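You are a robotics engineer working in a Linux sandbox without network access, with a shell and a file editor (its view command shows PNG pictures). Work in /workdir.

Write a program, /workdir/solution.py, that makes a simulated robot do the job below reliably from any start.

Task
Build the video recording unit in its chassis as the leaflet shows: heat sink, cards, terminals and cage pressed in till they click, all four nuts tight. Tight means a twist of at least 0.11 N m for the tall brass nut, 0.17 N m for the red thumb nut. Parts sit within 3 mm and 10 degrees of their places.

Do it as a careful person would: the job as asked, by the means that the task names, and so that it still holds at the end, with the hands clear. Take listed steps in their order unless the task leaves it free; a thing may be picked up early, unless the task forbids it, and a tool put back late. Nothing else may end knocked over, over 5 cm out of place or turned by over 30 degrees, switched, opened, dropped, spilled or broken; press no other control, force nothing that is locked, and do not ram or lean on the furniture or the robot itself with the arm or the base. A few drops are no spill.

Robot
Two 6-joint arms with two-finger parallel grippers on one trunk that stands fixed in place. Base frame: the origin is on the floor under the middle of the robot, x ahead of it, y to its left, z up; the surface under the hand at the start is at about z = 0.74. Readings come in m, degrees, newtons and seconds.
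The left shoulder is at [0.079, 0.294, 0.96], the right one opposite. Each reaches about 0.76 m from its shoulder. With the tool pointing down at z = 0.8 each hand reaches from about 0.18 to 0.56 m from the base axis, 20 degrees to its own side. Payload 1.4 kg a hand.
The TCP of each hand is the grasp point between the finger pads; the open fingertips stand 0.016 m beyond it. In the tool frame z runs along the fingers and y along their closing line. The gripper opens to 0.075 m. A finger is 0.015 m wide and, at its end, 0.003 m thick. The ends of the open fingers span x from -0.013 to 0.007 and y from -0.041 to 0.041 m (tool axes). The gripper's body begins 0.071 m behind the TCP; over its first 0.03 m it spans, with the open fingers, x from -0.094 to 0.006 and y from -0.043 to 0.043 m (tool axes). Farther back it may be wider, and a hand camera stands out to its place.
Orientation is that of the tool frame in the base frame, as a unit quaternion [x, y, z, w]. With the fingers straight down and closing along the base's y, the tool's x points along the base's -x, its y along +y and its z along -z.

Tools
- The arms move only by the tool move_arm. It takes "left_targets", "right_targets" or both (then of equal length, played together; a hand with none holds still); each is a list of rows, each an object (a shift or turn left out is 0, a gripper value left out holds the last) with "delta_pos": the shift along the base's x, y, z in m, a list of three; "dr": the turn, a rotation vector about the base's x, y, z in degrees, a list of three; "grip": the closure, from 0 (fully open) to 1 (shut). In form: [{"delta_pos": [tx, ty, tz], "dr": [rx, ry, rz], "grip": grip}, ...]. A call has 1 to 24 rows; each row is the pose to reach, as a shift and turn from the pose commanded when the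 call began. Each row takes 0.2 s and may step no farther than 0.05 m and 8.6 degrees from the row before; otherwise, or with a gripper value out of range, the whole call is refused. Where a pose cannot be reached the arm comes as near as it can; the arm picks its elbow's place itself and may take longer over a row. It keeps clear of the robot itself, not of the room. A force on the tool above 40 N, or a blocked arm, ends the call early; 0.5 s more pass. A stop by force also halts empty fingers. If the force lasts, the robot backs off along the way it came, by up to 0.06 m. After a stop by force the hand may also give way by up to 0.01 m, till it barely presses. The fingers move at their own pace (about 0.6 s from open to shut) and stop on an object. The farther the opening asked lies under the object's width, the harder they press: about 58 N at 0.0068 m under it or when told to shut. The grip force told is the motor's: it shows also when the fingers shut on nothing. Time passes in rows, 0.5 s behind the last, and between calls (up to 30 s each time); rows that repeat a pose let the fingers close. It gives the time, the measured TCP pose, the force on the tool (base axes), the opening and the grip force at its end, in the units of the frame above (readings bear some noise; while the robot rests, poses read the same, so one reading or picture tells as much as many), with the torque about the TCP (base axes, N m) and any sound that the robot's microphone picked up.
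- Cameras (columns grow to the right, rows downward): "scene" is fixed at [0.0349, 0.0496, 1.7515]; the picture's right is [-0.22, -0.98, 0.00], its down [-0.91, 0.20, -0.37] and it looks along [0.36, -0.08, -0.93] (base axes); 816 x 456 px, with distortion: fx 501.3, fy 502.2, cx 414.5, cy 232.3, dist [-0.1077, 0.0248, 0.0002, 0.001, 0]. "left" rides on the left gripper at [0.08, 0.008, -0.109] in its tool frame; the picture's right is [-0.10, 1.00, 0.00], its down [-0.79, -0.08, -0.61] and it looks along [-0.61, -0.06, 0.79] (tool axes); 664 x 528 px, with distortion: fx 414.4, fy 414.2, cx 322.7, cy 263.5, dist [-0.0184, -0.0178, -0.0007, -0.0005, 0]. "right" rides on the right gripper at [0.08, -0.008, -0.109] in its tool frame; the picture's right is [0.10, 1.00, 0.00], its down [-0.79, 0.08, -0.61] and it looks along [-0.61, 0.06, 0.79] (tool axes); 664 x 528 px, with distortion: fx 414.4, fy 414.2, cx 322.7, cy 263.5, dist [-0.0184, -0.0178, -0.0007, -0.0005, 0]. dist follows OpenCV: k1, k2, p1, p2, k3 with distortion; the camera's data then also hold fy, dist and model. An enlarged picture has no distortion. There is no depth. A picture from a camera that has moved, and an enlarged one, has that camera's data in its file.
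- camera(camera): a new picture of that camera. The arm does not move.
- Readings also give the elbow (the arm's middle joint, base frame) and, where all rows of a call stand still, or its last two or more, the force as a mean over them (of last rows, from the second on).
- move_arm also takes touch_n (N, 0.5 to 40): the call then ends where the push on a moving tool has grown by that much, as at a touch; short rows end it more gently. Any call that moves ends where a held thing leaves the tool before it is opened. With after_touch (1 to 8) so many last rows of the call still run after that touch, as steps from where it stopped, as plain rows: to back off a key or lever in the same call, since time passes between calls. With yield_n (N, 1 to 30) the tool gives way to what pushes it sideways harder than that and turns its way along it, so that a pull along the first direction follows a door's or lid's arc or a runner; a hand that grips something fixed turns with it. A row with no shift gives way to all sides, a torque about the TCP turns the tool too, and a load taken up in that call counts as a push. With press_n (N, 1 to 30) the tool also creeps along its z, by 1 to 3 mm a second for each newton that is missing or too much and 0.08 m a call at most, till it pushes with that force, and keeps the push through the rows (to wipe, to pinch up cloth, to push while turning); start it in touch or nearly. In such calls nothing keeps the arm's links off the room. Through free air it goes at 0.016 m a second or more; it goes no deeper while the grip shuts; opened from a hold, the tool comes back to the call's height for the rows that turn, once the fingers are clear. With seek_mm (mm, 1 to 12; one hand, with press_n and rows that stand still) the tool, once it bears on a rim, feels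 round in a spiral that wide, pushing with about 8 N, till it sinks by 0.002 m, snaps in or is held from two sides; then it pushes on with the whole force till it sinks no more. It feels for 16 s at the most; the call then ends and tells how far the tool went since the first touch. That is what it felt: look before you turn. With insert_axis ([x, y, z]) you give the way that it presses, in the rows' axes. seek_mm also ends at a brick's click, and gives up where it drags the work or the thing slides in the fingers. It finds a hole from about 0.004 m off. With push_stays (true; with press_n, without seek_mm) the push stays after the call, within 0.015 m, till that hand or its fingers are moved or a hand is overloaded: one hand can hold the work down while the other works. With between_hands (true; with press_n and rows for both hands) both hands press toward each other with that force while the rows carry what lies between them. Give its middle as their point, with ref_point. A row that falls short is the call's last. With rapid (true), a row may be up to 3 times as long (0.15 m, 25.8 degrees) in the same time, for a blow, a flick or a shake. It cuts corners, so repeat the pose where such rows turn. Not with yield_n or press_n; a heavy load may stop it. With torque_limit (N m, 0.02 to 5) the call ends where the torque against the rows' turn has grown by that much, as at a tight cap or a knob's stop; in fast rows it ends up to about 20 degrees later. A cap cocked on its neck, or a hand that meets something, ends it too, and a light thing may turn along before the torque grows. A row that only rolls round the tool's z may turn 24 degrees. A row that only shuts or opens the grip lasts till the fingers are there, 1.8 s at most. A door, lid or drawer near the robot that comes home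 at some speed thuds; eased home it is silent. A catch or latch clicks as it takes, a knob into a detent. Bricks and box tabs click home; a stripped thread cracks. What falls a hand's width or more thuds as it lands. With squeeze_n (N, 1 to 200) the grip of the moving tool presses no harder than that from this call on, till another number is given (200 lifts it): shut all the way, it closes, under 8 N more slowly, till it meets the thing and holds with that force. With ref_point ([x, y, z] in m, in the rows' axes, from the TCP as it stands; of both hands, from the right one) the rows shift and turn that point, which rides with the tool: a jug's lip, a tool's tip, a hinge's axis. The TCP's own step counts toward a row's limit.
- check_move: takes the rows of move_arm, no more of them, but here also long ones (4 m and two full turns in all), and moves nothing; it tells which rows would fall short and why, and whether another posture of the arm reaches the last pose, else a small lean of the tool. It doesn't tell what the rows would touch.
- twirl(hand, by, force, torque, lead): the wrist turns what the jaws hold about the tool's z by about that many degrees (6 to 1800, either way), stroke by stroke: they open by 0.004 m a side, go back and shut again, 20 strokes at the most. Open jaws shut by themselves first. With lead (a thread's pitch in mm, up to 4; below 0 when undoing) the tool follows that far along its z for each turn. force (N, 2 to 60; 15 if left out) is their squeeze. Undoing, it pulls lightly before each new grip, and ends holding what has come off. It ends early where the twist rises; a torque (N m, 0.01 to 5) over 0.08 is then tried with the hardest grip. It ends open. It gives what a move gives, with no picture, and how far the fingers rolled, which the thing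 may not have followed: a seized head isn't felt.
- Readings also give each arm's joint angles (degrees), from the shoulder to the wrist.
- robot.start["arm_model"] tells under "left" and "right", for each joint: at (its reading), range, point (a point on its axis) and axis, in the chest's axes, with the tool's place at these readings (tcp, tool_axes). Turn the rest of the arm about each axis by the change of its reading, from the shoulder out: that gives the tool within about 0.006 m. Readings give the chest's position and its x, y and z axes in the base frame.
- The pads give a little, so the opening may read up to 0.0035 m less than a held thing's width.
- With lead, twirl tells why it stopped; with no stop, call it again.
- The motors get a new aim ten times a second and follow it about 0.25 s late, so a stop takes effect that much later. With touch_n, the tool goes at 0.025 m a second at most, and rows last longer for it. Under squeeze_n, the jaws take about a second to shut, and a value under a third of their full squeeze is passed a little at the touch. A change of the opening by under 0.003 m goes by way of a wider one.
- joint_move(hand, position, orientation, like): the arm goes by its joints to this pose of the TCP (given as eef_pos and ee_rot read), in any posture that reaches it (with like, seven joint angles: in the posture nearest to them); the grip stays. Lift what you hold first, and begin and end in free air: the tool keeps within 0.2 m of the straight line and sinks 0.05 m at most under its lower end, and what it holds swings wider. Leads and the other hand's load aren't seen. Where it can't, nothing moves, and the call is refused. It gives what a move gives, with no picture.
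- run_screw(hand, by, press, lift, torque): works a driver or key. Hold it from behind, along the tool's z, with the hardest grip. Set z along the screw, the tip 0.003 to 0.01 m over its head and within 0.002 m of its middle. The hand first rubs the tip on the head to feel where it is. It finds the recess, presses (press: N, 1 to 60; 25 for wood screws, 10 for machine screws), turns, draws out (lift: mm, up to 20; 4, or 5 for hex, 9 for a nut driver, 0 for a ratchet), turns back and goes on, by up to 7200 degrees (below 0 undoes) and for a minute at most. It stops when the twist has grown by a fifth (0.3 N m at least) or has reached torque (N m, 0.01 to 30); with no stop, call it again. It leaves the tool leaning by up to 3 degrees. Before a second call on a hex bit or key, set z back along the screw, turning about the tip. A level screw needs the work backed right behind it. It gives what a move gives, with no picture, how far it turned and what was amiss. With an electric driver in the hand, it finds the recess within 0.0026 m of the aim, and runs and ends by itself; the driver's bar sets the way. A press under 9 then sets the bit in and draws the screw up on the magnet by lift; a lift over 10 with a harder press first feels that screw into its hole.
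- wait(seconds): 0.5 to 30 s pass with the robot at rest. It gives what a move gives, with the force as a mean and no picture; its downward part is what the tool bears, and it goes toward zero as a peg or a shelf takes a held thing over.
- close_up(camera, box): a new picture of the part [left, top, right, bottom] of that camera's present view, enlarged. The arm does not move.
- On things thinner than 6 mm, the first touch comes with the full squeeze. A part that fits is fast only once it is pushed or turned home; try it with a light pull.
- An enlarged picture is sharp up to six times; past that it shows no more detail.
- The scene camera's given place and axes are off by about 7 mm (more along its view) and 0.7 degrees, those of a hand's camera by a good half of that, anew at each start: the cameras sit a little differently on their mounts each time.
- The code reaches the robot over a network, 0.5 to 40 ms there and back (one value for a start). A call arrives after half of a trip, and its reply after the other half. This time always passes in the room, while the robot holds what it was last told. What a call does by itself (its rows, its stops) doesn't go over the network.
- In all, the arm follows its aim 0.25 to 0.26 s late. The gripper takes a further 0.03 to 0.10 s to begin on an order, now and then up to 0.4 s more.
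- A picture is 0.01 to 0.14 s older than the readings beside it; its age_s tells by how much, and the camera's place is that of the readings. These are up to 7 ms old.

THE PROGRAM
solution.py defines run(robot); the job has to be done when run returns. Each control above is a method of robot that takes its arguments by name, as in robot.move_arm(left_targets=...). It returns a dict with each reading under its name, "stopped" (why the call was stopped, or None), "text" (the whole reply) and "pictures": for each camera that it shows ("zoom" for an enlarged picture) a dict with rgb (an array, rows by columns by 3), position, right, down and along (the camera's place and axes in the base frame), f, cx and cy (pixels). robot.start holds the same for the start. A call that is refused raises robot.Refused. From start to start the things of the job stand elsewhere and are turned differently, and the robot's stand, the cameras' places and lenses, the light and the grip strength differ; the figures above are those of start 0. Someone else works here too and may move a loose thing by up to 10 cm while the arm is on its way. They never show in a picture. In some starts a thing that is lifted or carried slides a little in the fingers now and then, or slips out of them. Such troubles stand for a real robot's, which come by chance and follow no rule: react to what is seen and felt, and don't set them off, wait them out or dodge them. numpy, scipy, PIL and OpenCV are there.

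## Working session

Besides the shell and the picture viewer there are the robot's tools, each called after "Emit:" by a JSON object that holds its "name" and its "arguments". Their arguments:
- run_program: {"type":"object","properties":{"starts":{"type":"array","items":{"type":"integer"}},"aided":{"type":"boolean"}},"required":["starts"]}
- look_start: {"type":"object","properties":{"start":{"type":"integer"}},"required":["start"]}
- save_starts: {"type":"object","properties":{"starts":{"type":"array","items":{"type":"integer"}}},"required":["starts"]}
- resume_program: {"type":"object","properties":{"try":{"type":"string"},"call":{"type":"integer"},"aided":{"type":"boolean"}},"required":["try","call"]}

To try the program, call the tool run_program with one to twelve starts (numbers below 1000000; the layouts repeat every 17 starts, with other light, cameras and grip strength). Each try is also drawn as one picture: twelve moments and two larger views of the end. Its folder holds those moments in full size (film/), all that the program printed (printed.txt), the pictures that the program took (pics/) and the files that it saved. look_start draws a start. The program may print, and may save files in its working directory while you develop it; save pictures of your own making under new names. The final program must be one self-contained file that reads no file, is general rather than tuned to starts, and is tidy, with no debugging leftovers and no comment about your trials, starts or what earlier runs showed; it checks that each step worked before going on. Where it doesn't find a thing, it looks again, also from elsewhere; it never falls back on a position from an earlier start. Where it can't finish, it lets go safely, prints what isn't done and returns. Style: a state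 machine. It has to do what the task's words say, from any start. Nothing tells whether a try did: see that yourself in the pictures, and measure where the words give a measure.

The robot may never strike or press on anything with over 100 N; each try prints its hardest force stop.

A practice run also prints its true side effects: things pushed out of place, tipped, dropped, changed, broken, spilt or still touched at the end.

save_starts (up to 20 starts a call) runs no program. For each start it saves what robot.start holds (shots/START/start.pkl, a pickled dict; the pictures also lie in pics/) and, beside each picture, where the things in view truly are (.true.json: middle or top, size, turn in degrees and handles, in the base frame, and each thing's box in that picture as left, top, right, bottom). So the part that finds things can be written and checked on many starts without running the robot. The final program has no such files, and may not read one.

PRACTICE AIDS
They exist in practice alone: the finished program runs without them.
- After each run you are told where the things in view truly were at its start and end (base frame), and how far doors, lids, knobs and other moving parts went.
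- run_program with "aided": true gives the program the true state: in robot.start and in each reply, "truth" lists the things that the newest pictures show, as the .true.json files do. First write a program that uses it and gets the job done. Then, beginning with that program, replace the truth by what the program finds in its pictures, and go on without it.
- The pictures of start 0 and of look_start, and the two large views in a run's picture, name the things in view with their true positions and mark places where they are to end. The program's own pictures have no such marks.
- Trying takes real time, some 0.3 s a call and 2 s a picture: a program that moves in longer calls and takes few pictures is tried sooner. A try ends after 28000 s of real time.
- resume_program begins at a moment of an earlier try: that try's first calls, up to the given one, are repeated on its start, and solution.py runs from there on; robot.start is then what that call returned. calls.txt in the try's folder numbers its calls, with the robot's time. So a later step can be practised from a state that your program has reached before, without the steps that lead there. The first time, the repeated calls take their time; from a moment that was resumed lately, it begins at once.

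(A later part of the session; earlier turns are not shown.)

View /workdir/tmp/a.png

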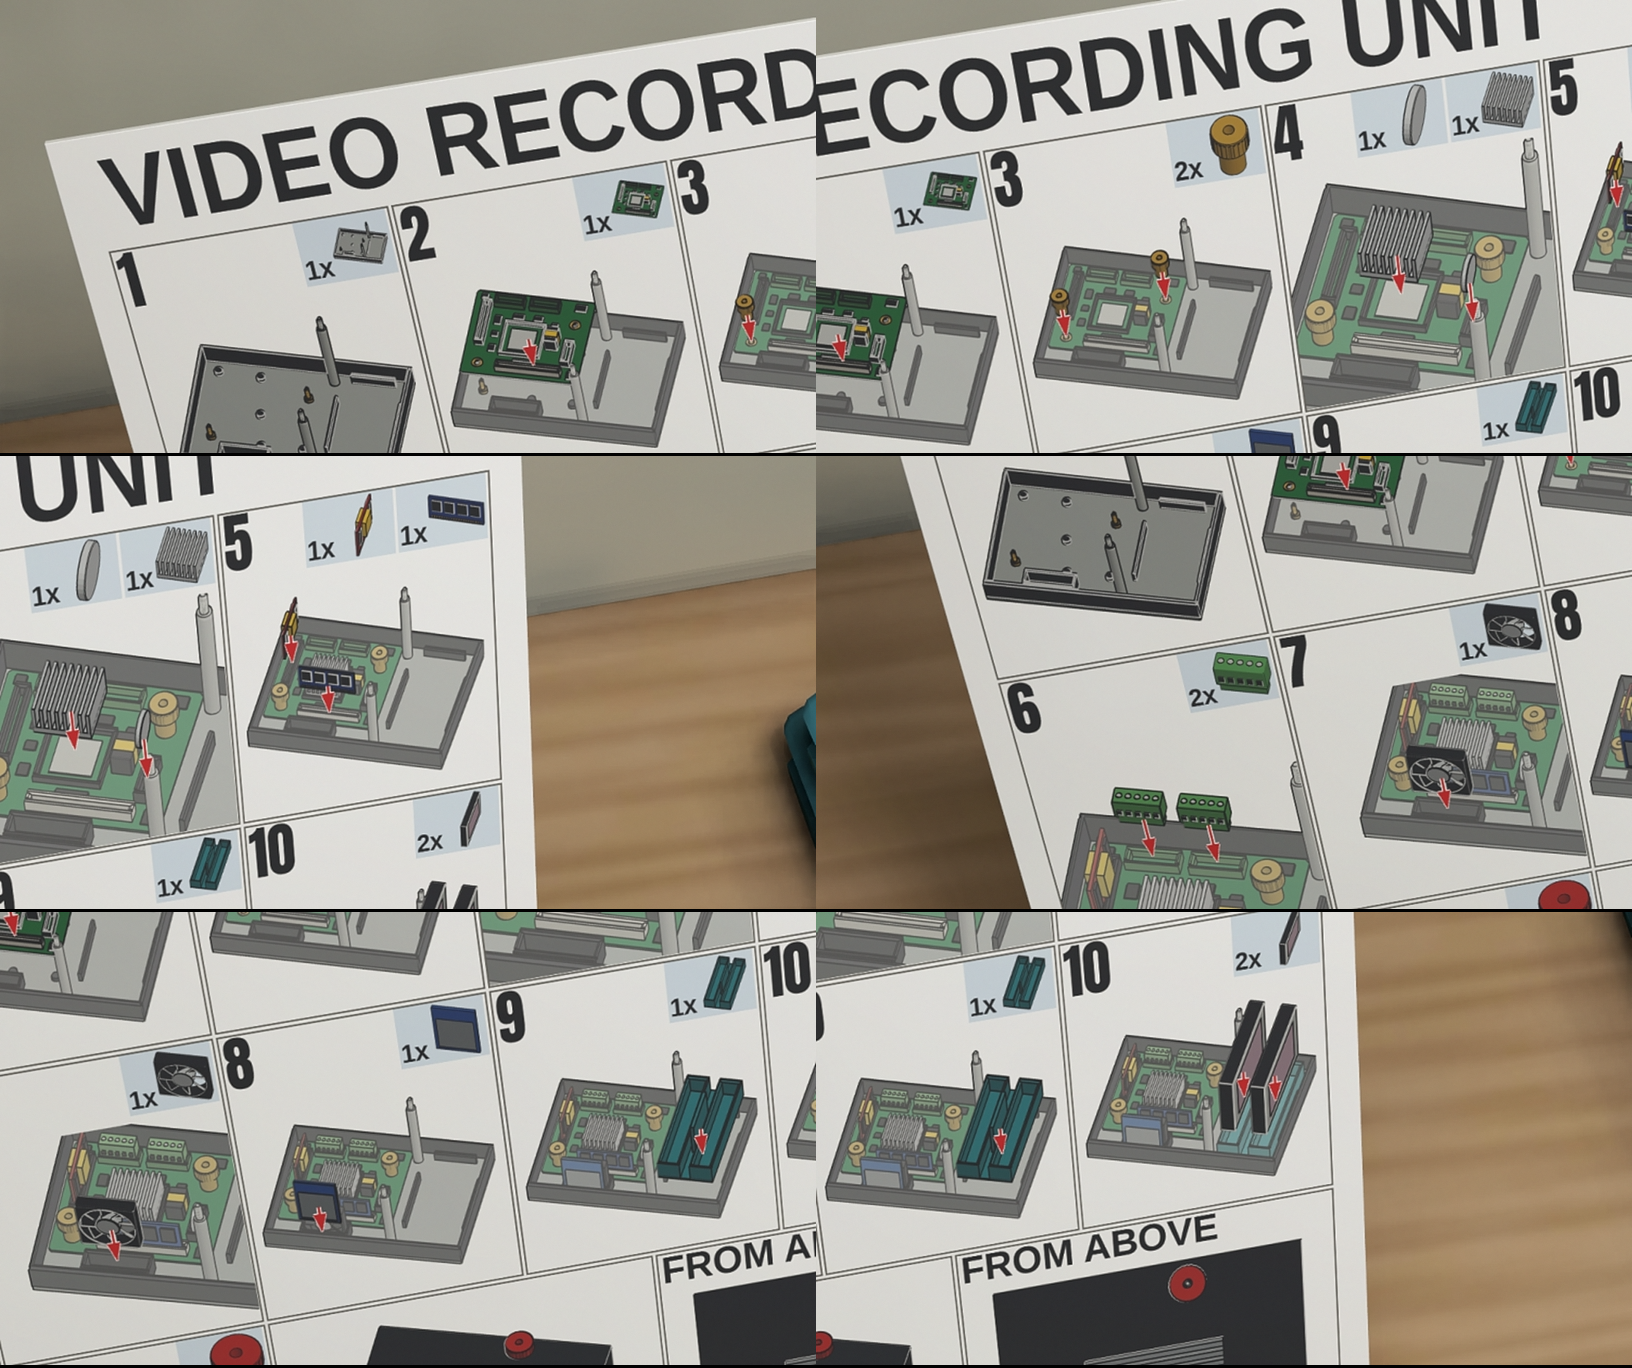

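View /workdir/tmp/b.png

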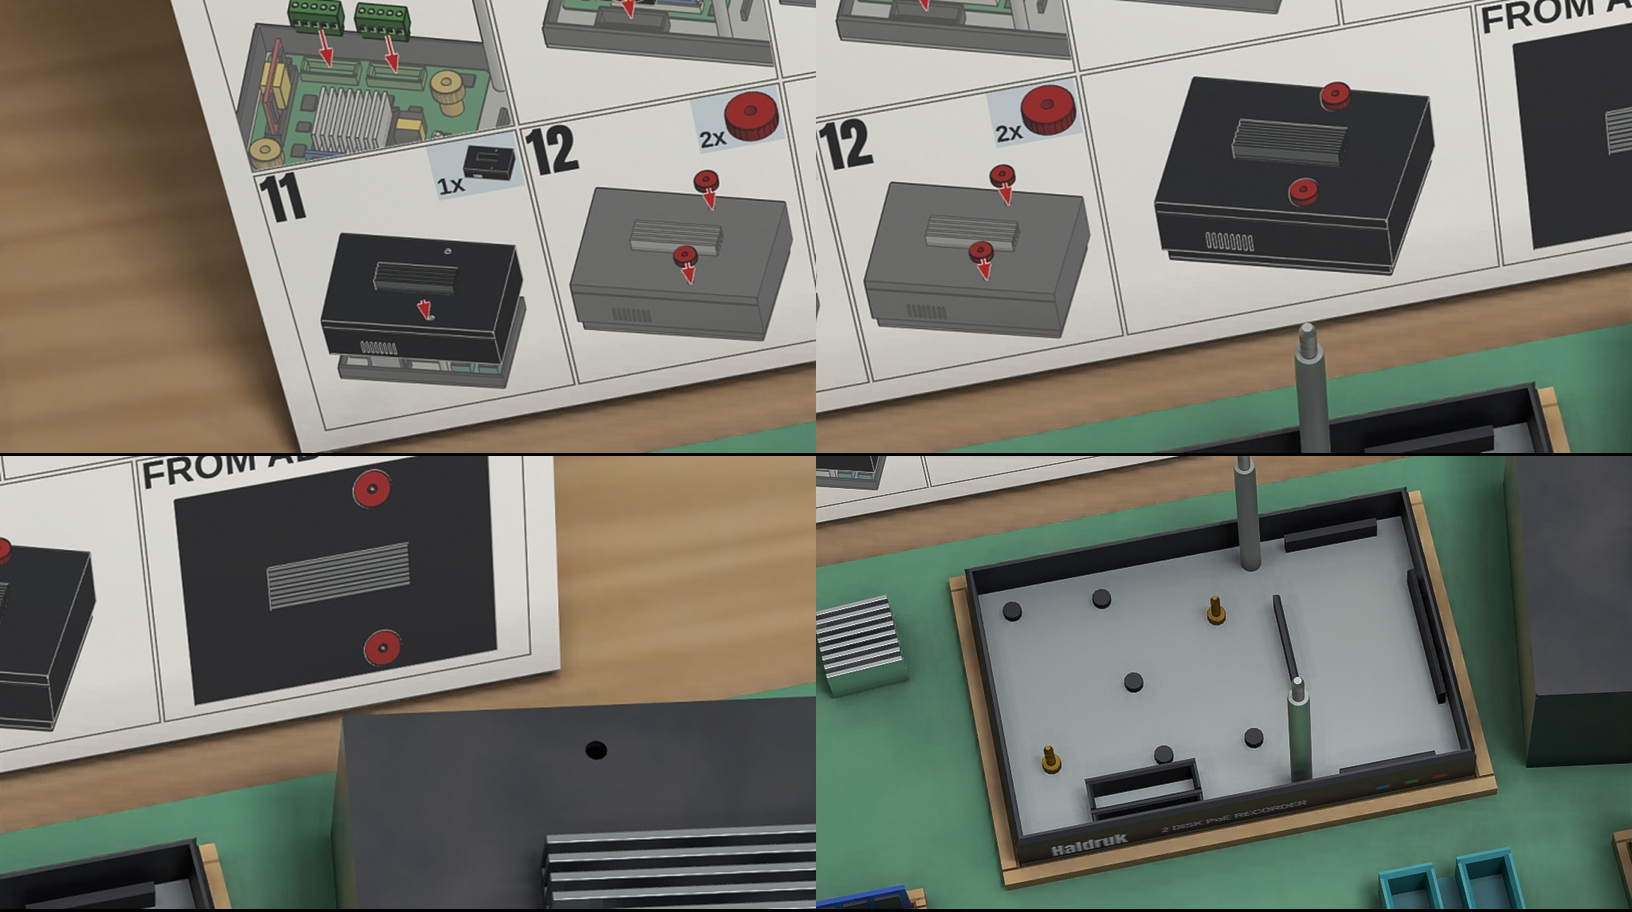

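View /workdir/runs/003_start0/pics/003_left.png

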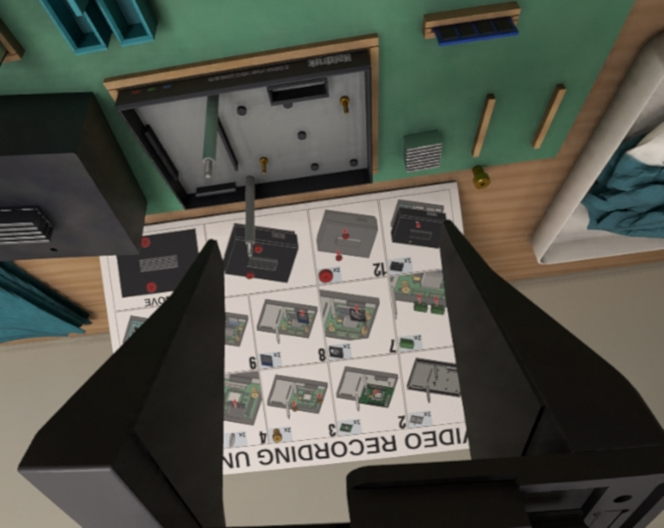

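```bash
cd /workdir; cat > tmp/kin0.py <<'EOF'
import pickle, numpy as np
from scipy.spatial.transform import Rotation as Rot
np.set_printoptions(precision=4,suppress=True,linewidth=160)
def home(m,q0):
    P=np.array(m['point']);A=np.array(m['axis']);at=np.array(m['at'])
    T=np.eye(4);out=[]
    for i in range(7):
        out.append((T[:3,:3]@P[i]+T[:3,3],T[:3,:3]@A[i]))
        if np.linalg.norm(A[i])<.5: continue
        R=Rot.from_rotvec(A[i]/np.linalg.norm(A[i])*np.radians(q0[i]-at[i])).as_matrix()
        S=np.eye(4);S[:3,:3]=R;S[:3,3]=P[i]-R@P[i]
        T=T@S
    return out,T[:3,:3]@m['tcp']+T[:3,3],T[:3,:3]@np.array(m['tool_axes']).T
for i in (0,7):
    s=pickle.load(open(f'shots/{i}/start.pkl','rb'))
    for side in ('left','right'):
        o,p,R=home(s['arm_model'][side],[0,0,0,90,90,90,0])
        print(i,side,[ (a.round(4).tolist(),b.round(3).tolist()) for a,b in o],p,R.round(3).tolist())
for i in range(0,17,3):
    s=pickle.load(open(f'shots/{i}/start.pkl','rb'))
    for side in ('left','right'):
        c=s['pictures'][side];R=Rot.from_quat(s[side+'_ee_rot']).as_matrix();p=np.array(s[side+'_eef_pos'])
        print(i,side,R.T@(c['position']-p),R.T@c['right'],R.T@c['along'],c['f'],c['fy'],c['cx'],c['cy'],c['dist'])
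    c=s['pictures']['scene'];print(c['f'],c['fy'],c['cx'],c['cy'],c['dist'])
EOF
python3 tmp/kin0.py; pip list 2>/dev/null | head -40; which gcc g++ cc clang
```

```text
0 left [([0.06, 0.3, -0.0409], [0.0, 0.0, -1.0]), ([0.08, 0.3, 0.0], [0.0, 1.0, 0.0]), ([0.08, 0.3, 0.0], [0.0, 0.0, 0.0]), ([0.08, 0.2999, 0.2641], [0.0, 1.0, 0.0]), ([0.325, 0.3, 0.324], [0.0, 1.0, -0.0]), ([0.3645, 0.3, 0.25], [1.0, -0.0, 0.0]), ([0.325, 0.3, 0.2147], [-0.0, 0.0, 1.0])] [0.281  0.3    0.0837] [[-1.0, 0.0, 0.0], [0.0, 1.0, -0.0], [-0.0, -0.0, -1.0]]
0 right [([0.06, -0.3, -0.0409], [0.0, 0.0, 1.0]), ([0.08, -0.3, 0.0], [0.0, 1.0, 0.0]), ([0.08, -0.3, 0.0], [0.0, 0.0, 0.0]), ([0.08, -0.3, 0.264], [0.0, 1.0, -0.0]), ([0.325, -0.3, 0.324], [0.0, 1.0, -0.0]), ([0.3645, -0.3, 0.2501], [-1.0, 0.0, -0.0]), ([0.325, -0.3, 0.2148], [-0.0, -0.0, -1.0])] [ 0.2809 -0.3     0.0837] [[-1.0, -0.0, -0.0], [-0.0, 1.0, -0.0], [-0.0, -0.0, -1.0]]
7 left [([0.06, 0.3, -0.0409], [0.0, 0.0, -1.0]), ([0.08, 0.3, 0.0], [-0.0, 1.0, 0.0]), ([0.08, 0.3, 0.0], [0.0, 0.0, 0.0]), ([0.0799, 0.3, 0.264], [-0.0, 1.0, 0.0]), ([0.3249, 0.3, 0.324], [-0.0, 1.0, 0.0]), ([0.3645, 0.3, 0.25], [1.0, 0.0, 0.0]), ([0.325, 0.3, 0.2147], [-0.0, -0.0, 1.0])] [0.281  0.3    0.0837] [[-1.0, -0.0, 0.0], [-0.0, 1.0, 0.0], [-0.0, 0.0, -1.0]]
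7 right [([0.06, -0.3, -0.0409], [0.0, 0.0, 1.0]), ([0.08, -0.3, -0.0], [-0.0, 1.0, 0.0]), ([0.08, -0.3, -0.0], [0.0, 0.0, 0.0]), ([0.0799, -0.3, 0.264], [-0.0, 1.0, -0.0]), ([0.325, -0.2999, 0.324], [-0.0, 1.0, -0.0]), ([0.3644, -0.3, 0.25], [-1.0, -0.0, -0.0]), ([0.325, -0.3, 0.2147], [-0.0, 0.0, -1.0])] [ 0.281  -0.2999  0.0837] [[-1.0, 0.0, -0.0], [0.0, 1.0, 0.0], [-0.0, 0.0, -1.0]]
0 left [ 0.0802  0.0075 -0.1098] [-0.097   0.9953 -0.0003] [-0.6085 -0.0591  0.7915] 414.4 414.2 322.7 263.5 [-0.0184 -0.0178 -0.0007 -0.0005  0.    ]
0 right [ 0.0804 -0.008  -0.1085] [ 0.0963  0.9954 -0.0006] [-0.6095  0.0595  0.7906] 414.4 414.2 322.7 263.5 [-0.0184 -0.0178 -0.0007 -0.0005  0.    ]
501.3 502.2 414.5 232.3 [-0.1077  0.0248  0.0002  0.001   0.    ]
3 left [ 0.08    0.0081 -0.1099] [-0.0992  0.995  -0.0008] [-0.6075 -0.06    0.7921] 414.4 414.2 322.7 263.5 [-0.0184 -0.0178 -0.0007 -0.0005  0.    ]
3 right [ 0.08   -0.0077 -0.1091] [ 0.0969  0.9953 -0.0002] [-0.6077  0.0593  0.792 ] 414.4 414.2 322.7 263.5 [-0.0184 -0.0178 -0.0007 -0.0005  0.    ]
568.5 569.5 414.5 232.3 [-0.1077  0.0248  0.0002  0.001   0.    ]
6 left [ 0.08    0.0081 -0.1099] [-0.0994  0.9951 -0.0006] [-0.6091 -0.0604  0.7908] 414.4 414.2 322.7 263.5 [-0.0184 -0.0178 -0.0007 -0.0005  0.    ]
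6 right [ 0.0805 -0.0077 -0.1085] [ 0.0956  0.9955 -0.0018] [-0.6107  0.0601  0.7895] 414.4 414.2 322.7 263.5 [-0.0184 -0.0178 -0.0007 -0.0005  0.    ]
482.5 483.3 414.5 232.3 [-0.1077  0.0248  0.0002  0.001   0.    ]
9 left [ 0.0801  0.0075 -0.1094] [-0.097   0.9952 -0.    ] [-0.6099 -0.0594  0.7902] 414.4 414.2 322.7 263.5 [-0.0184 -0.0178 -0.0007 -0.0005  0.    ]
9 right [ 0.0797 -0.0078 -0.1085] [ 0.0973  0.9953 -0.0006] [-0.6099  0.0601  0.7903] 414.4 414.2 322.7 263.5 [-0.0184 -0.0178 -0.0007 -0.0005  0.    ]
568.5 569.5 414.5 232.3 [-0.1077  0.0248  0.0002  0.001   0.    ]
12 left [ 0.0802  0.0082 -0.11  ] [-0.0987  0.9952 -0.0005] [-0.6083 -0.06    0.7915] 414.4 414.2 322.7 263.5 [-0.0184 -0.0178 -0.0007 -0.0005  0.    ]
12 right [ 0.0801 -0.0073 -0.1084] [0.0966 0.9953 0.0002] [-0.6089  0.0589  0.7911] 414.4 414.2 322.7 263.5 [-0.0184 -0.0178 -0.0007 -0.0005  0.    ]
529.1 530.0 414.5 232.3 [-0.1077  0.0248  0.0002  0.001   0.    ]
15 left [ 0.0805  0.0083 -0.1098] [-0.098   0.9952 -0.0017] [-0.6105 -0.0587  0.7898] 414.4 414.2 322.7 263.5 [-0.0184 -0.0178 -0.0007 -0.0005  0.    ]
15 right [ 0.0802 -0.0073 -0.1085] [ 0.0967  0.9953 -0.0004] [-0.6093  0.0595  0.7906] 414.4 414.2 322.7 263.5 [-0.0184 -0.0178 -0.0007 -0.0005  0.    ]
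546.4 547.3 414.5 232.3 [-0.1077  0.0248  0.0002  0.001   0.    ]which: no gcc in (/usr/local/sbin:/usr/local/bin:/usr/sbin:/usr/bin:/sbin:/bin)
which: no g++ in (/usr/local/sbin:/usr/local/bin:/usr/sbin:/usr/bin:/sbin:/bin)
which: no cc in (/usr/local/sbin:/usr/local/bin:/usr/sbin:/usr/bin:/sbin:/bin)
which: no clang in (/usr/local/sbin:/usr/local/bin:/usr/sbin:/usr/bin:/sbin:/bin)
```

```bash
cd /workdir; mkdir -p dev; cat > dev/k0.py <<'EOF'
import numpy as np, time, pickle
from scipy.spatial.transform import Rotation as Rot
DOWN=np.array([[-1.,0,0],[0,1,0],[0,0,-1]])
def rot(ax,deg): return Rot.from_euler(ax,deg,degrees=True).as_matrix()
def ik(side,p,R):
    b=np.array([0.06,0.3 if side=='left' else -0.3,0.96])
    W=p-0.044*R[:,0]-0.1663*R[:,2]-b
    q1=np.arctan2(W[1],W[0]); r=np.array([np.cos(q1),np.sin(q1),0]); t=np.array([-r[1],r[0],0])
    a=R[:,2]; q6=np.arcsin(a@t); d=a-(a@t)*t; d/=np.linalg.norm(d)
    J=W-0.074*d; u=J@r-0.02; v=J[2]; L=np.hypot(u,v)
    l1,l2=0.264,0.25224
    c=(L*L-l1*l1-l2*l2)/(2*l1*l2)
    e=np.arccos(np.clip(c,-1,1))
    q2=np.arctan2(u,v)-np.arctan2(l2*np.sin(e),l1+l2*np.cos(e))
    q4=np.degrees(e)+13.76
    pitch=np.degrees(np.arctan2(d@r,-d[2]))
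    q5=90-pitch-np.degrees(q2)-(q4-90)
    x0=np.cross(t,d)
    y0=np.cross(a,x0)
    q7=np.degrees(np.arctan2(R[:,0]@y0,R[:,0]@x0))
    return np.array([np.degrees(q1),np.degrees(q2),q4,q5,np.degrees(q6),q7]),l1+l2-L
def ok(side,p,R,m=0.004):
    q,s=ik(side,p,R)
    return s>m and -86<q[1]<116 and q[2]<173 and abs(q[3])<86 and abs(q[4])<86 and abs(q[5])<116
class Arm:
    def __init__(s,robot,side):
        s.r=robot; s.side=side
        s.p=np.array(robot.start[side+'_eef_pos']); s.R=Rot.from_quat(robot.start[side+'_ee_rot']).as_matrix()
    def go(s,p,R,grip=None,**kw):
        p=np.array(p,float); d=p-s.p; rv=Rot.from_matrix(R@s.R.T).as_rotvec(degrees=True)
        n=int(max(1,np.ceil(np.linalg.norm(d)/0.04),np.ceil(np.linalg.norm(rv)/8)))
        rows=[{'delta_pos':list(d*i/n),'dr':list(rv*i/n)} for i in range(1,n+1)]
        if grip is not None:
            for x in rows: x['grip']=grip
        r=s.r.move_arm(**{s.side+'_targets':rows},**kw)
        s.p=p; s.R=R; s.last=r
        return r
def project(c,P):
    d=np.atleast_2d(P)-c['position']
    x=d@c['right']/(d@c['along']); y=d@c['down']/(d@c['along'])
    return np.stack([c['cx']+c['f']*x,c['cy']+c['f']*y],1)
def look_pose(side,target,dist,yaw,tilt,ang=20):
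    R=rot('z',yaw)@rot('y',-tilt)@DOWN
    cam=np.array([0.08,0.008 if side=='left' else -0.008,-0.109])
    v=np.array([-np.sin(np.radians(ang)),0,np.cos(np.radians(ang))])
    return np.array(target)-R@(cam+dist*v),R
EOF
cat > tmp/t1.py <<'EOF'
import sys; sys.path.insert(0,'/workdir/dev')
from k0 import *
np.set_printoptions(precision=3,suppress=True,linewidth=160)
s=pickle.load(open('shots/0/start.pkl','rb'))
for side in ('left','right'):
    print(ik(side,np.array(s[side+'_eef_pos']),Rot.from_quat(s[side+'_ee_rot']).as_matrix()),s[side+'_joint angles'])
print(ik('left',np.array([0.3673, 0.0405, 0.9698]),Rot.from_quat([0.002, 0.985, -0.005, 0.17]).as_matrix()))
import cv2,json
def back(c,u,v,z):
    d=np.array(c['along'])+(u-c['cx'])/c['f']*np.array(c['right'])+(v-c['cy'])/c['f']*np.array(c['down'])
    p=np.array(c['position']); return p+d*(z-p[2])/d[2]
c=json.load(open('runs/003_start0/pics/019_zoom.json'))
for n,(u,v,z) in dict(bl=(965,571,.77),br=(1406,490,.77),fr=(1474,751,.77),fl=(1018,837,.77),s1=(1216,615,.757),s2=(1051,764,.757),p1=(1250,566,.753),hs=(855,635,.769)).items():
    print(n,back(c,u-816,v-456,z))
# reach table: min forward tilt needed
for yaw in (0,30,60,90,-30,-60,-90):
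    out=[]
    for tilt in (-40,-30,-20,-10,0,10,20,30,40,50):
        R=rot('z',yaw)@rot('y',-tilt)@DOWN
        rr=[x for x in np.arange(0.2,0.9,0.002) if ok('left',np.array([0.06+x,0.3,0.775]),R)]
        out.append(max(rr) if rr else 0)
    print(yaw,np.array(out))
EOF
python3 tmp/t1.py
```

```text
(array([-18.689,  17.208,  86.98 ,  75.702,  -0.326, -18.689]), np.float64(0.10178720352586612)) [18.7, 17.2, 0.0, 87.0, 75.7, 89.7, 18.7]
(array([29.241, 13.093, 85.502, 81.86 ,  0.123, 29.011]), np.float64(0.0978554808700055)) [29.3, 13.1, 0.0, 85.6, 81.8, 89.9, 29.1]
(array([-41.347,  21.931,  80.083,  62.638,  12.328, -39.447]), np.float64(0.08402985229198073))
bl [0.636 0.092 0.77 ]
br [ 0.634 -0.1    0.77 ]
fr [ 0.506 -0.099  0.77 ]
fl [0.508 0.091 0.77 ]
s1 [ 0.599 -0.009  0.757]
s2 [0.544 0.072 0.757]
p1 [ 0.622 -0.028  0.753]
hs [0.616 0.142 0.769]
0 [0.294 0.346 0.398 0.444 0.484 0.526 0.57  0.612 0.652 0.688]
30 [0.316 0.366 0.414 0.454 0.49  0.526 0.564 0.6   0.634 0.666]
60 [0.386 0.426 0.458 0.482 0.504 0.528 0.548 0.568 0.586 0.602]
90 [0.496 0.508 0.516 0.522 0.526 0.528 0.526 0.522 0.516 0.504]
-30 [0.316 0.366 0.414 0.454 0.49  0.526 0.564 0.6   0.634 0.666]
-60 [0.386 0.426 0.458 0.482 0.504 0.528 0.548 0.568 0.586 0.602]
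-90 [0.496 0.508 0.516 0.522 0.526 0.528 0.526 0.522 0.516 0.504]
```

```bash
cd /workdir; cat > solution.py <<'EOF'
import sys; sys.path.insert(0,'/workdir/dev')
from k0 import *
def run(robot):
    T={}
    for t in robot.start['truth']: T.setdefault(t['name'],[]).append(np.array(t['centre']))
    cc=T['dust filter'][0]
    off=np.array([cc[0]-0.365,cc[1]-0.005,0])
    A={'left':Arm(robot,'left'),'right':Arm(robot,'right')}
    park={'left':[0.28,0.42,1.0],'right':[0.28,-0.42,1.0]}
    for s in A: A[s].go(park[s],DOWN)
    near=off[0]<-0.07
    if near:
        jobs=[('chassis',np.array([0.56,-0.01,0.77])+off,0.13,'left'),('lid',T['recorder lid'][0]+[0,0,.02],0.13,'right'),('cage',T['disk cage'][0],0.075,'left'),('mem',T['memory card'][0],0.04,'left'),('coin',T['coin cell'][0],0.025,'left'),('filter',cc,0.045,'left'),('disk',T['video disk'][0],0.075,'right')]
    else:
        jobs=[('board',T['main board'][0],0.07,'left'),('power',T['power card'][0],0.035,'left'),('term',T['alarm terminal'][0],0.02,'left'),('fan',T['cooling fan'][0],0.035,'right'),('brass',T['tall brass nut'][1],0.02,'right'),('red',T['red thumb nut'][0],0.02,'right'),('sink',T['heat sink'][0],0.03,'left')]
    jobs.sort(key=lambda j:j[3])
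    log=[]
    t0=time.time()
    for name,c,rad,side in jobs:
        a=A[side]
        if side=='right' and A['left'].p[1]<0.4: A['left'].go(park['left'],DOWN)
        by=0.3 if side=='left' else -0.3
        rd=np.degrees(np.arctan2(c[1]-by,c[0]-0.06))
        for yaw,tilt in ((0,-15),(80,20),(-80,20),(0,25)):
            dist=0.23 if rad<0.1 else 0.3
            for k in range(12):
                p,R=look_pose(side,c,dist,rd+yaw,tilt)
                if p[2]<0.87: dist+=0.02; continue
                if ok(side,p,R,0.01): break
                if yaw==0: tilt+=5
                else: yaw*=0.85
            else:
                print('skip',name,yaw);continue
            mid=(a.p+p)/2; mid[2]=max(mid[2],0.93)
            Rm=Rot.from_rotvec(Rot.from_matrix(R@a.R.T).as_rotvec()/2).as_matrix()@a.R
            if abs(ik(side,p,R)[0][5]-ik(side,a.p,a.R)[0][5])>100: Rm=rot('z',rd)@DOWN
            a.go(mid,Rm); r=a.go(p,R)
            cam=robot.camera(camera=side)['pictures'][side]
            uv=project(cam,c)[0]; h=rad*414/np.linalg.norm(c-cam['position'])*1.15+10
            box=[max(0,uv[0]-h*1.2),max(0,uv[1]-h*.95),min(663,uv[0]+h*1.2),min(527,uv[1]+h*.95)]
            z=robot.close_up(camera=side,box=[int(b) for b in box])
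            log.append(dict(name=name,side=side,full=cam,zoom=z['pictures']['zoom'],read={k:v for k,v in r.items() if k!='pictures'},cmd=(p,R)))
            print(name,round(yaw),tilt,np.round((np.array(r[side+'_eef_pos'])-p)*1000,1),r['stopped'],r['t'],round(time.time()-t0))
    pickle.dump(log,open('log.pkl','wb'))
EOF
```

```text
(no output)
```

Emit:
{"name": "run_program", "arguments": {"starts": [0,3], "aided": true}}

```text
start 0: the program ran to its end; ended at 112 s after 115 calls; force stops 0; side effects: none; picture: runs/004_start0/film.png
truly, at the start (base frame, m): main board middle [0.379, 0.344, 0.747], turned -88.0 degrees; coin cell middle [0.389, 0.065, 0.76], turned -90.0 degrees; cooling fan middle [0.278, -0.129, 0.745], turned 84.0 degrees; dust filter middle [0.365, 0.005, 0.778], turned -90.0 degrees; video disk middle [0.4, -0.17, 0.785], turned -90.0 degrees; video disk middle [0.4, -0.235, 0.785], turned -90.0 degrees; recorder lid middle [0.548, -0.239, 0.791], turned 81.0 degrees; tall brass nut middle [0.654, 0.196, 0.761], turned 33.0 degrees; tall brass nut middle [0.369, -0.037, 0.761], turned -177.0 degrees; heat sink middle [0.606, 0.131, 0.759], turned -176.0 degrees; memory card middle [0.485, 0.155, 0.764], turned -90.0 degrees; power card middle [0.284, 0.157, 0.756], turned 30.0 degrees; alarm terminal middle [0.355, 0.181, 0.759], turned 29.0 degrees; alarm terminal middle [0.272, -0.076, 0.749], turned -96.0 degrees; disk cage middle [0.4, -0.085, 0.77], turned -90.0 degrees; red thumb nut middle [0.314, -0.327, 0.757], turned 113.0 degrees
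truly, at the end (base frame, m): main board middle [0.379, 0.344, 0.747], turned -88.0 degrees; cooling fan middle [0.278, -0.129, 0.745], turned 84.0 degrees; dust filter middle [0.365, 0.005, 0.778], turned -90.0 degrees; video disk middle [0.4, -0.17, 0.785], turned -90.0 degrees; video disk middle [0.4, -0.235, 0.785], turned -90.0 degrees; recorder lid middle [0.548, -0.239, 0.791], turned 81.0 degrees; tall brass nut middle [0.654, 0.196, 0.761], turned 33.0 degrees; tall brass nut middle [0.369, -0.037, 0.761], turned -177.0 degrees; heat sink middle [0.606, 0.131, 0.759], turned -176.0 degrees; memory card middle [0.485, 0.155, 0.764], turned -90.0 degrees; power card middle [0.284, 0.157, 0.756], turned 30.0 degrees; alarm terminal middle [0.355, 0.181, 0.759], turned 29.0 degrees; alarm terminal middle [0.272, -0.076, 0.749], turned -96.0 degrees; disk cage middle [0.4, -0.085, 0.77], turned -90.0 degrees; red thumb nut middle [0.314, -0.327, 0.757], turned 113.0 degrees; red thumb nut middle [0.376, -0.276, 0.757], turned 113.0 degrees
board 0 -15 [-2.9  0.3  2.5] None 6.7 7
board 80 20 [-0.5  0.8  0.5] None 10.4 13
board -80 20 [2.4 1.6 2.5] None 16.1 23
board 0 25 [1.1 0.3 0.7] None 19.9 30
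power 0 -15 [-0.5  0.4 -0.9] None 22.8 35
power 80 20 [ 0.4 -0.2 -0.1] None 26.4 42
power -80 20 [ 2.3 -1.3  2. ] None 32.0 50
power 0 25 [ 9.2  1.8 12.9] None 35.3 56
term 0 -15 [10.6  1.8 12.3] None 37.8 61
term 80 20 [ 9.5  1.5 12.5] None 41.6 67
term -80 20 [11.2  1.6 13.9] None 47.2 76
term 0 25 [ 9.8  1.7 13. ] None 50.8 83
sink 0 20 [11.6 -0.7 12.8] None 53.5 90
sink 30 20 [  4.4  10.2 -26.4] None 55.5 95
sink -35 20 [  8.9   9.6 -11.5] None 59.0 103
sink 0 25 [  8.    9.8 -14.4] None 61.4 108
fan 0 -15 [-4.  -1.1 -1.3] None 67.3 118
fan 80 20 [-0.8  1.   0. ] None 71.0 124
fan -80 20 [1.4 1.9 1.4] None 76.6 132
fan 0 25 [ 2.   8.4 10.8] None 80.1 139
brass 0 -5 [-2.   6.2 12.1] None 82.5 144
brass 80 20 [ 1.   7.  10.1] None 86.1 150
brass -80 20 [ 2.9  6.4 13. ] None 91.8 158
brass 0 25 [1.8 6.5 8.5] None 95.4 165
red 0 -15 [ 1.6  5.7 13.1] None 98.3 169
red 80 20 [ 2.7  5.9 10.9] None 102.0 176
red -80 20 [ 3.3  5.9 12.4] None 107.6 184
red 0 25 [10.3 10.1 22.8] None 111.4 190

start 3: the program ran to its end; ended at 113 s after 115 calls; force stops 0; side effects: none; picture: runs/004_start3/film.png
truly, at the start (base frame, m): main board middle [0.492, 0.317, 0.765], turned -90.0 degrees; coin cell middle [0.289, 0.165, 0.76], turned -90.0 degrees; cooling fan middle [0.246, 0.309, 0.77], turned -88.0 degrees; dust filter middle [0.265, 0.105, 0.778], turned -90.0 degrees; video disk middle [0.3, -0.07, 0.785], turned -90.0 degrees; video disk middle [0.3, -0.135, 0.785], turned -90.0 degrees; recorder lid middle [0.468, -0.138, 0.791], turned -90.0 degrees; tall brass nut middle [0.24, 0.199, 0.761], turned -166.0 degrees; tall brass nut middle [0.244, 0.419, 0.751], turned -77.0 degrees; heat sink middle [0.238, 0.253, 0.759], turned 35.0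 degrees; memory card middle [0.385, 0.255, 0.764], turned -90.0 degrees; power card middle [0.31, 0.394, 0.75], turned -112.0 degrees; alarm terminal middle [0.321, 0.331, 0.759], turned 95.0 degrees; alarm terminal middle [0.329, 0.195, 0.759], turned 149.0 degrees; disk cage middle [0.3, 0.015, 0.77], turned -90.0 degrees; red thumb nut middle [0.206, -0.008, 0.757], turned -171.0 degrees
truly, at the end (base frame, m): main board middle [0.492, 0.317, 0.765], turned -90.0 degrees; coin cell middle [0.289, 0.165, 0.76], turned -90.0 degrees; cooling fan middle [0.246, 0.309, 0.77], turned -88.0 degrees; dust filter middle [0.265, 0.105, 0.778], turned -90.0 degrees; video disk middle [0.3, -0.07, 0.785], turned -90.0 degrees; video disk middle [0.3, -0.135, 0.785], turned -90.0 degrees; recorder lid middle [0.468, -0.138, 0.791], turned -90.0 degrees; tall brass nut middle [0.24, 0.199, 0.761], turned -166.0 degrees; tall brass nut middle [0.244, 0.419, 0.751], turned -77.0 degrees; heat sink middle [0.238, 0.253, 0.759], turned 35.0 degrees; memory card middle [0.385, 0.255, 0.764], turned -90.0 degrees; power card middle [0.31, 0.394, 0.75], turned -112.0 degrees; alarm terminal middle [0.321, 0.331, 0.759], turned 95.0 degrees; alarm terminal middle [0.329, 0.195, 0.759], turned 149.0 degrees; disk cage middle [0.3, 0.015, 0.77], turned -90.0 degrees; red thumb nut middle [0.206, -0.008, 0.757], turned -171.0 degrees
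chassis 0 5 [-0.4 -1.9  2.9] None 7.9 7
chassis 80 20 [-0.9 -0.   0.8] None 11.5 15
chassis -80 20 [ 0.2 -0.1 -0.4] None 18.1 25
chassis 0 25 [ 1.6 -0.9  0. ] None 21.7 31
cage 0 -10 [ 0.8  0.6 -0.1] None 24.1 37
cage 80 20 [-0.8  1.  -0.4] None 27.6 43
cage -80 20 [ 0.9 -0.2 -0.2] None 33.1 51
cage 0 25 [-0.8 -0.8  0.1] None 36.6 59
mem 0 -15 [ 0.4 -0.   0.3] None 39.4 64
mem 80 20 [-0.1  0.6 -1.3] None 42.9 70
mem -80 20 [ 2.2 -0.1  1.6] None 48.4 78
mem 0 25 [-0.4  0.   0.3] None 51.9 85
coin 0 -15 [-0.2  0.4  0.4] None 54.4 93
coin 80 20 [ 0.8 -0.6  1.8] None 57.9 100
coin -80 20 [ 2.9 -1.8  2.6] None 63.4 109
coin 0 25 [4.6 1.  8.7] None 66.9 117
filter 0 -15 [5.7 1.7 6.7] None 69.2 121
filter 80 20 [5.4 3.3 7.2] None 72.7 128
filter -80 20 [6.  0.2 9.6] None 78.2 136
filter 0 25 [3.8 0.6 8.3] None 81.8 142
lid 0 5 [-0.8  0.1  3.9] None 87.0 150
lid 68 20 [-0.   0.  -0.6] None 90.2 156
lid -68 20 [-0.2 -3.8 -0.9] None 94.9 162
lid 0 25 [ 1.  -4.  -0.8] None 98.0 169
disk 0 -15 [-0.  -3.6 -0. ] None 100.5 174
disk 80 20 [-0.2 -4.  -1.9] None 104.1 180
disk -80 20 [ 1.2 -2.7  0.3] None 109.7 189
disk 0 25 [-0.3 -3.  -2.3] None 113.2 195
```

```bash
ls /workdir/runs
```

```text
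002_start0
003_start0
004_start0
004_start3
```

```bash
cd /workdir; cat > tmp/sheet.py <<'EOF'
import pickle,sys,numpy as np
from PIL import Image
run,out=sys.argv[1],sys.argv[2]; names=sys.argv[3:]
L=[l for l in pickle.load(open(f'runs/{run}/log.pkl','rb')) if l['name'] in names]
n=len(L); cols=2 if n<=4 else 4; sc=1 if n<=4 else 0.62
w,h=int(664*sc),int(528*sc)
W=Image.new('RGB',(w*cols,h*((n+cols-1)//cols)))
for j,l in enumerate(L): W.paste(Image.fromarray(l['zoom']['rgb'][::-1,::-1]).resize((w,h),Image.LANCZOS),((j%cols)*w,(j//cols)*h))
W.save(out)
EOF
python3 tmp/sheet.py 004_start0 tmp/a.png board;python3 tmp/sheet.py 004_start3 tmp/b.png chassis; python3 tmp/sheet.py 004_start0 tmp/c.png power term fan brass red sink
```

```text
(no output)
```

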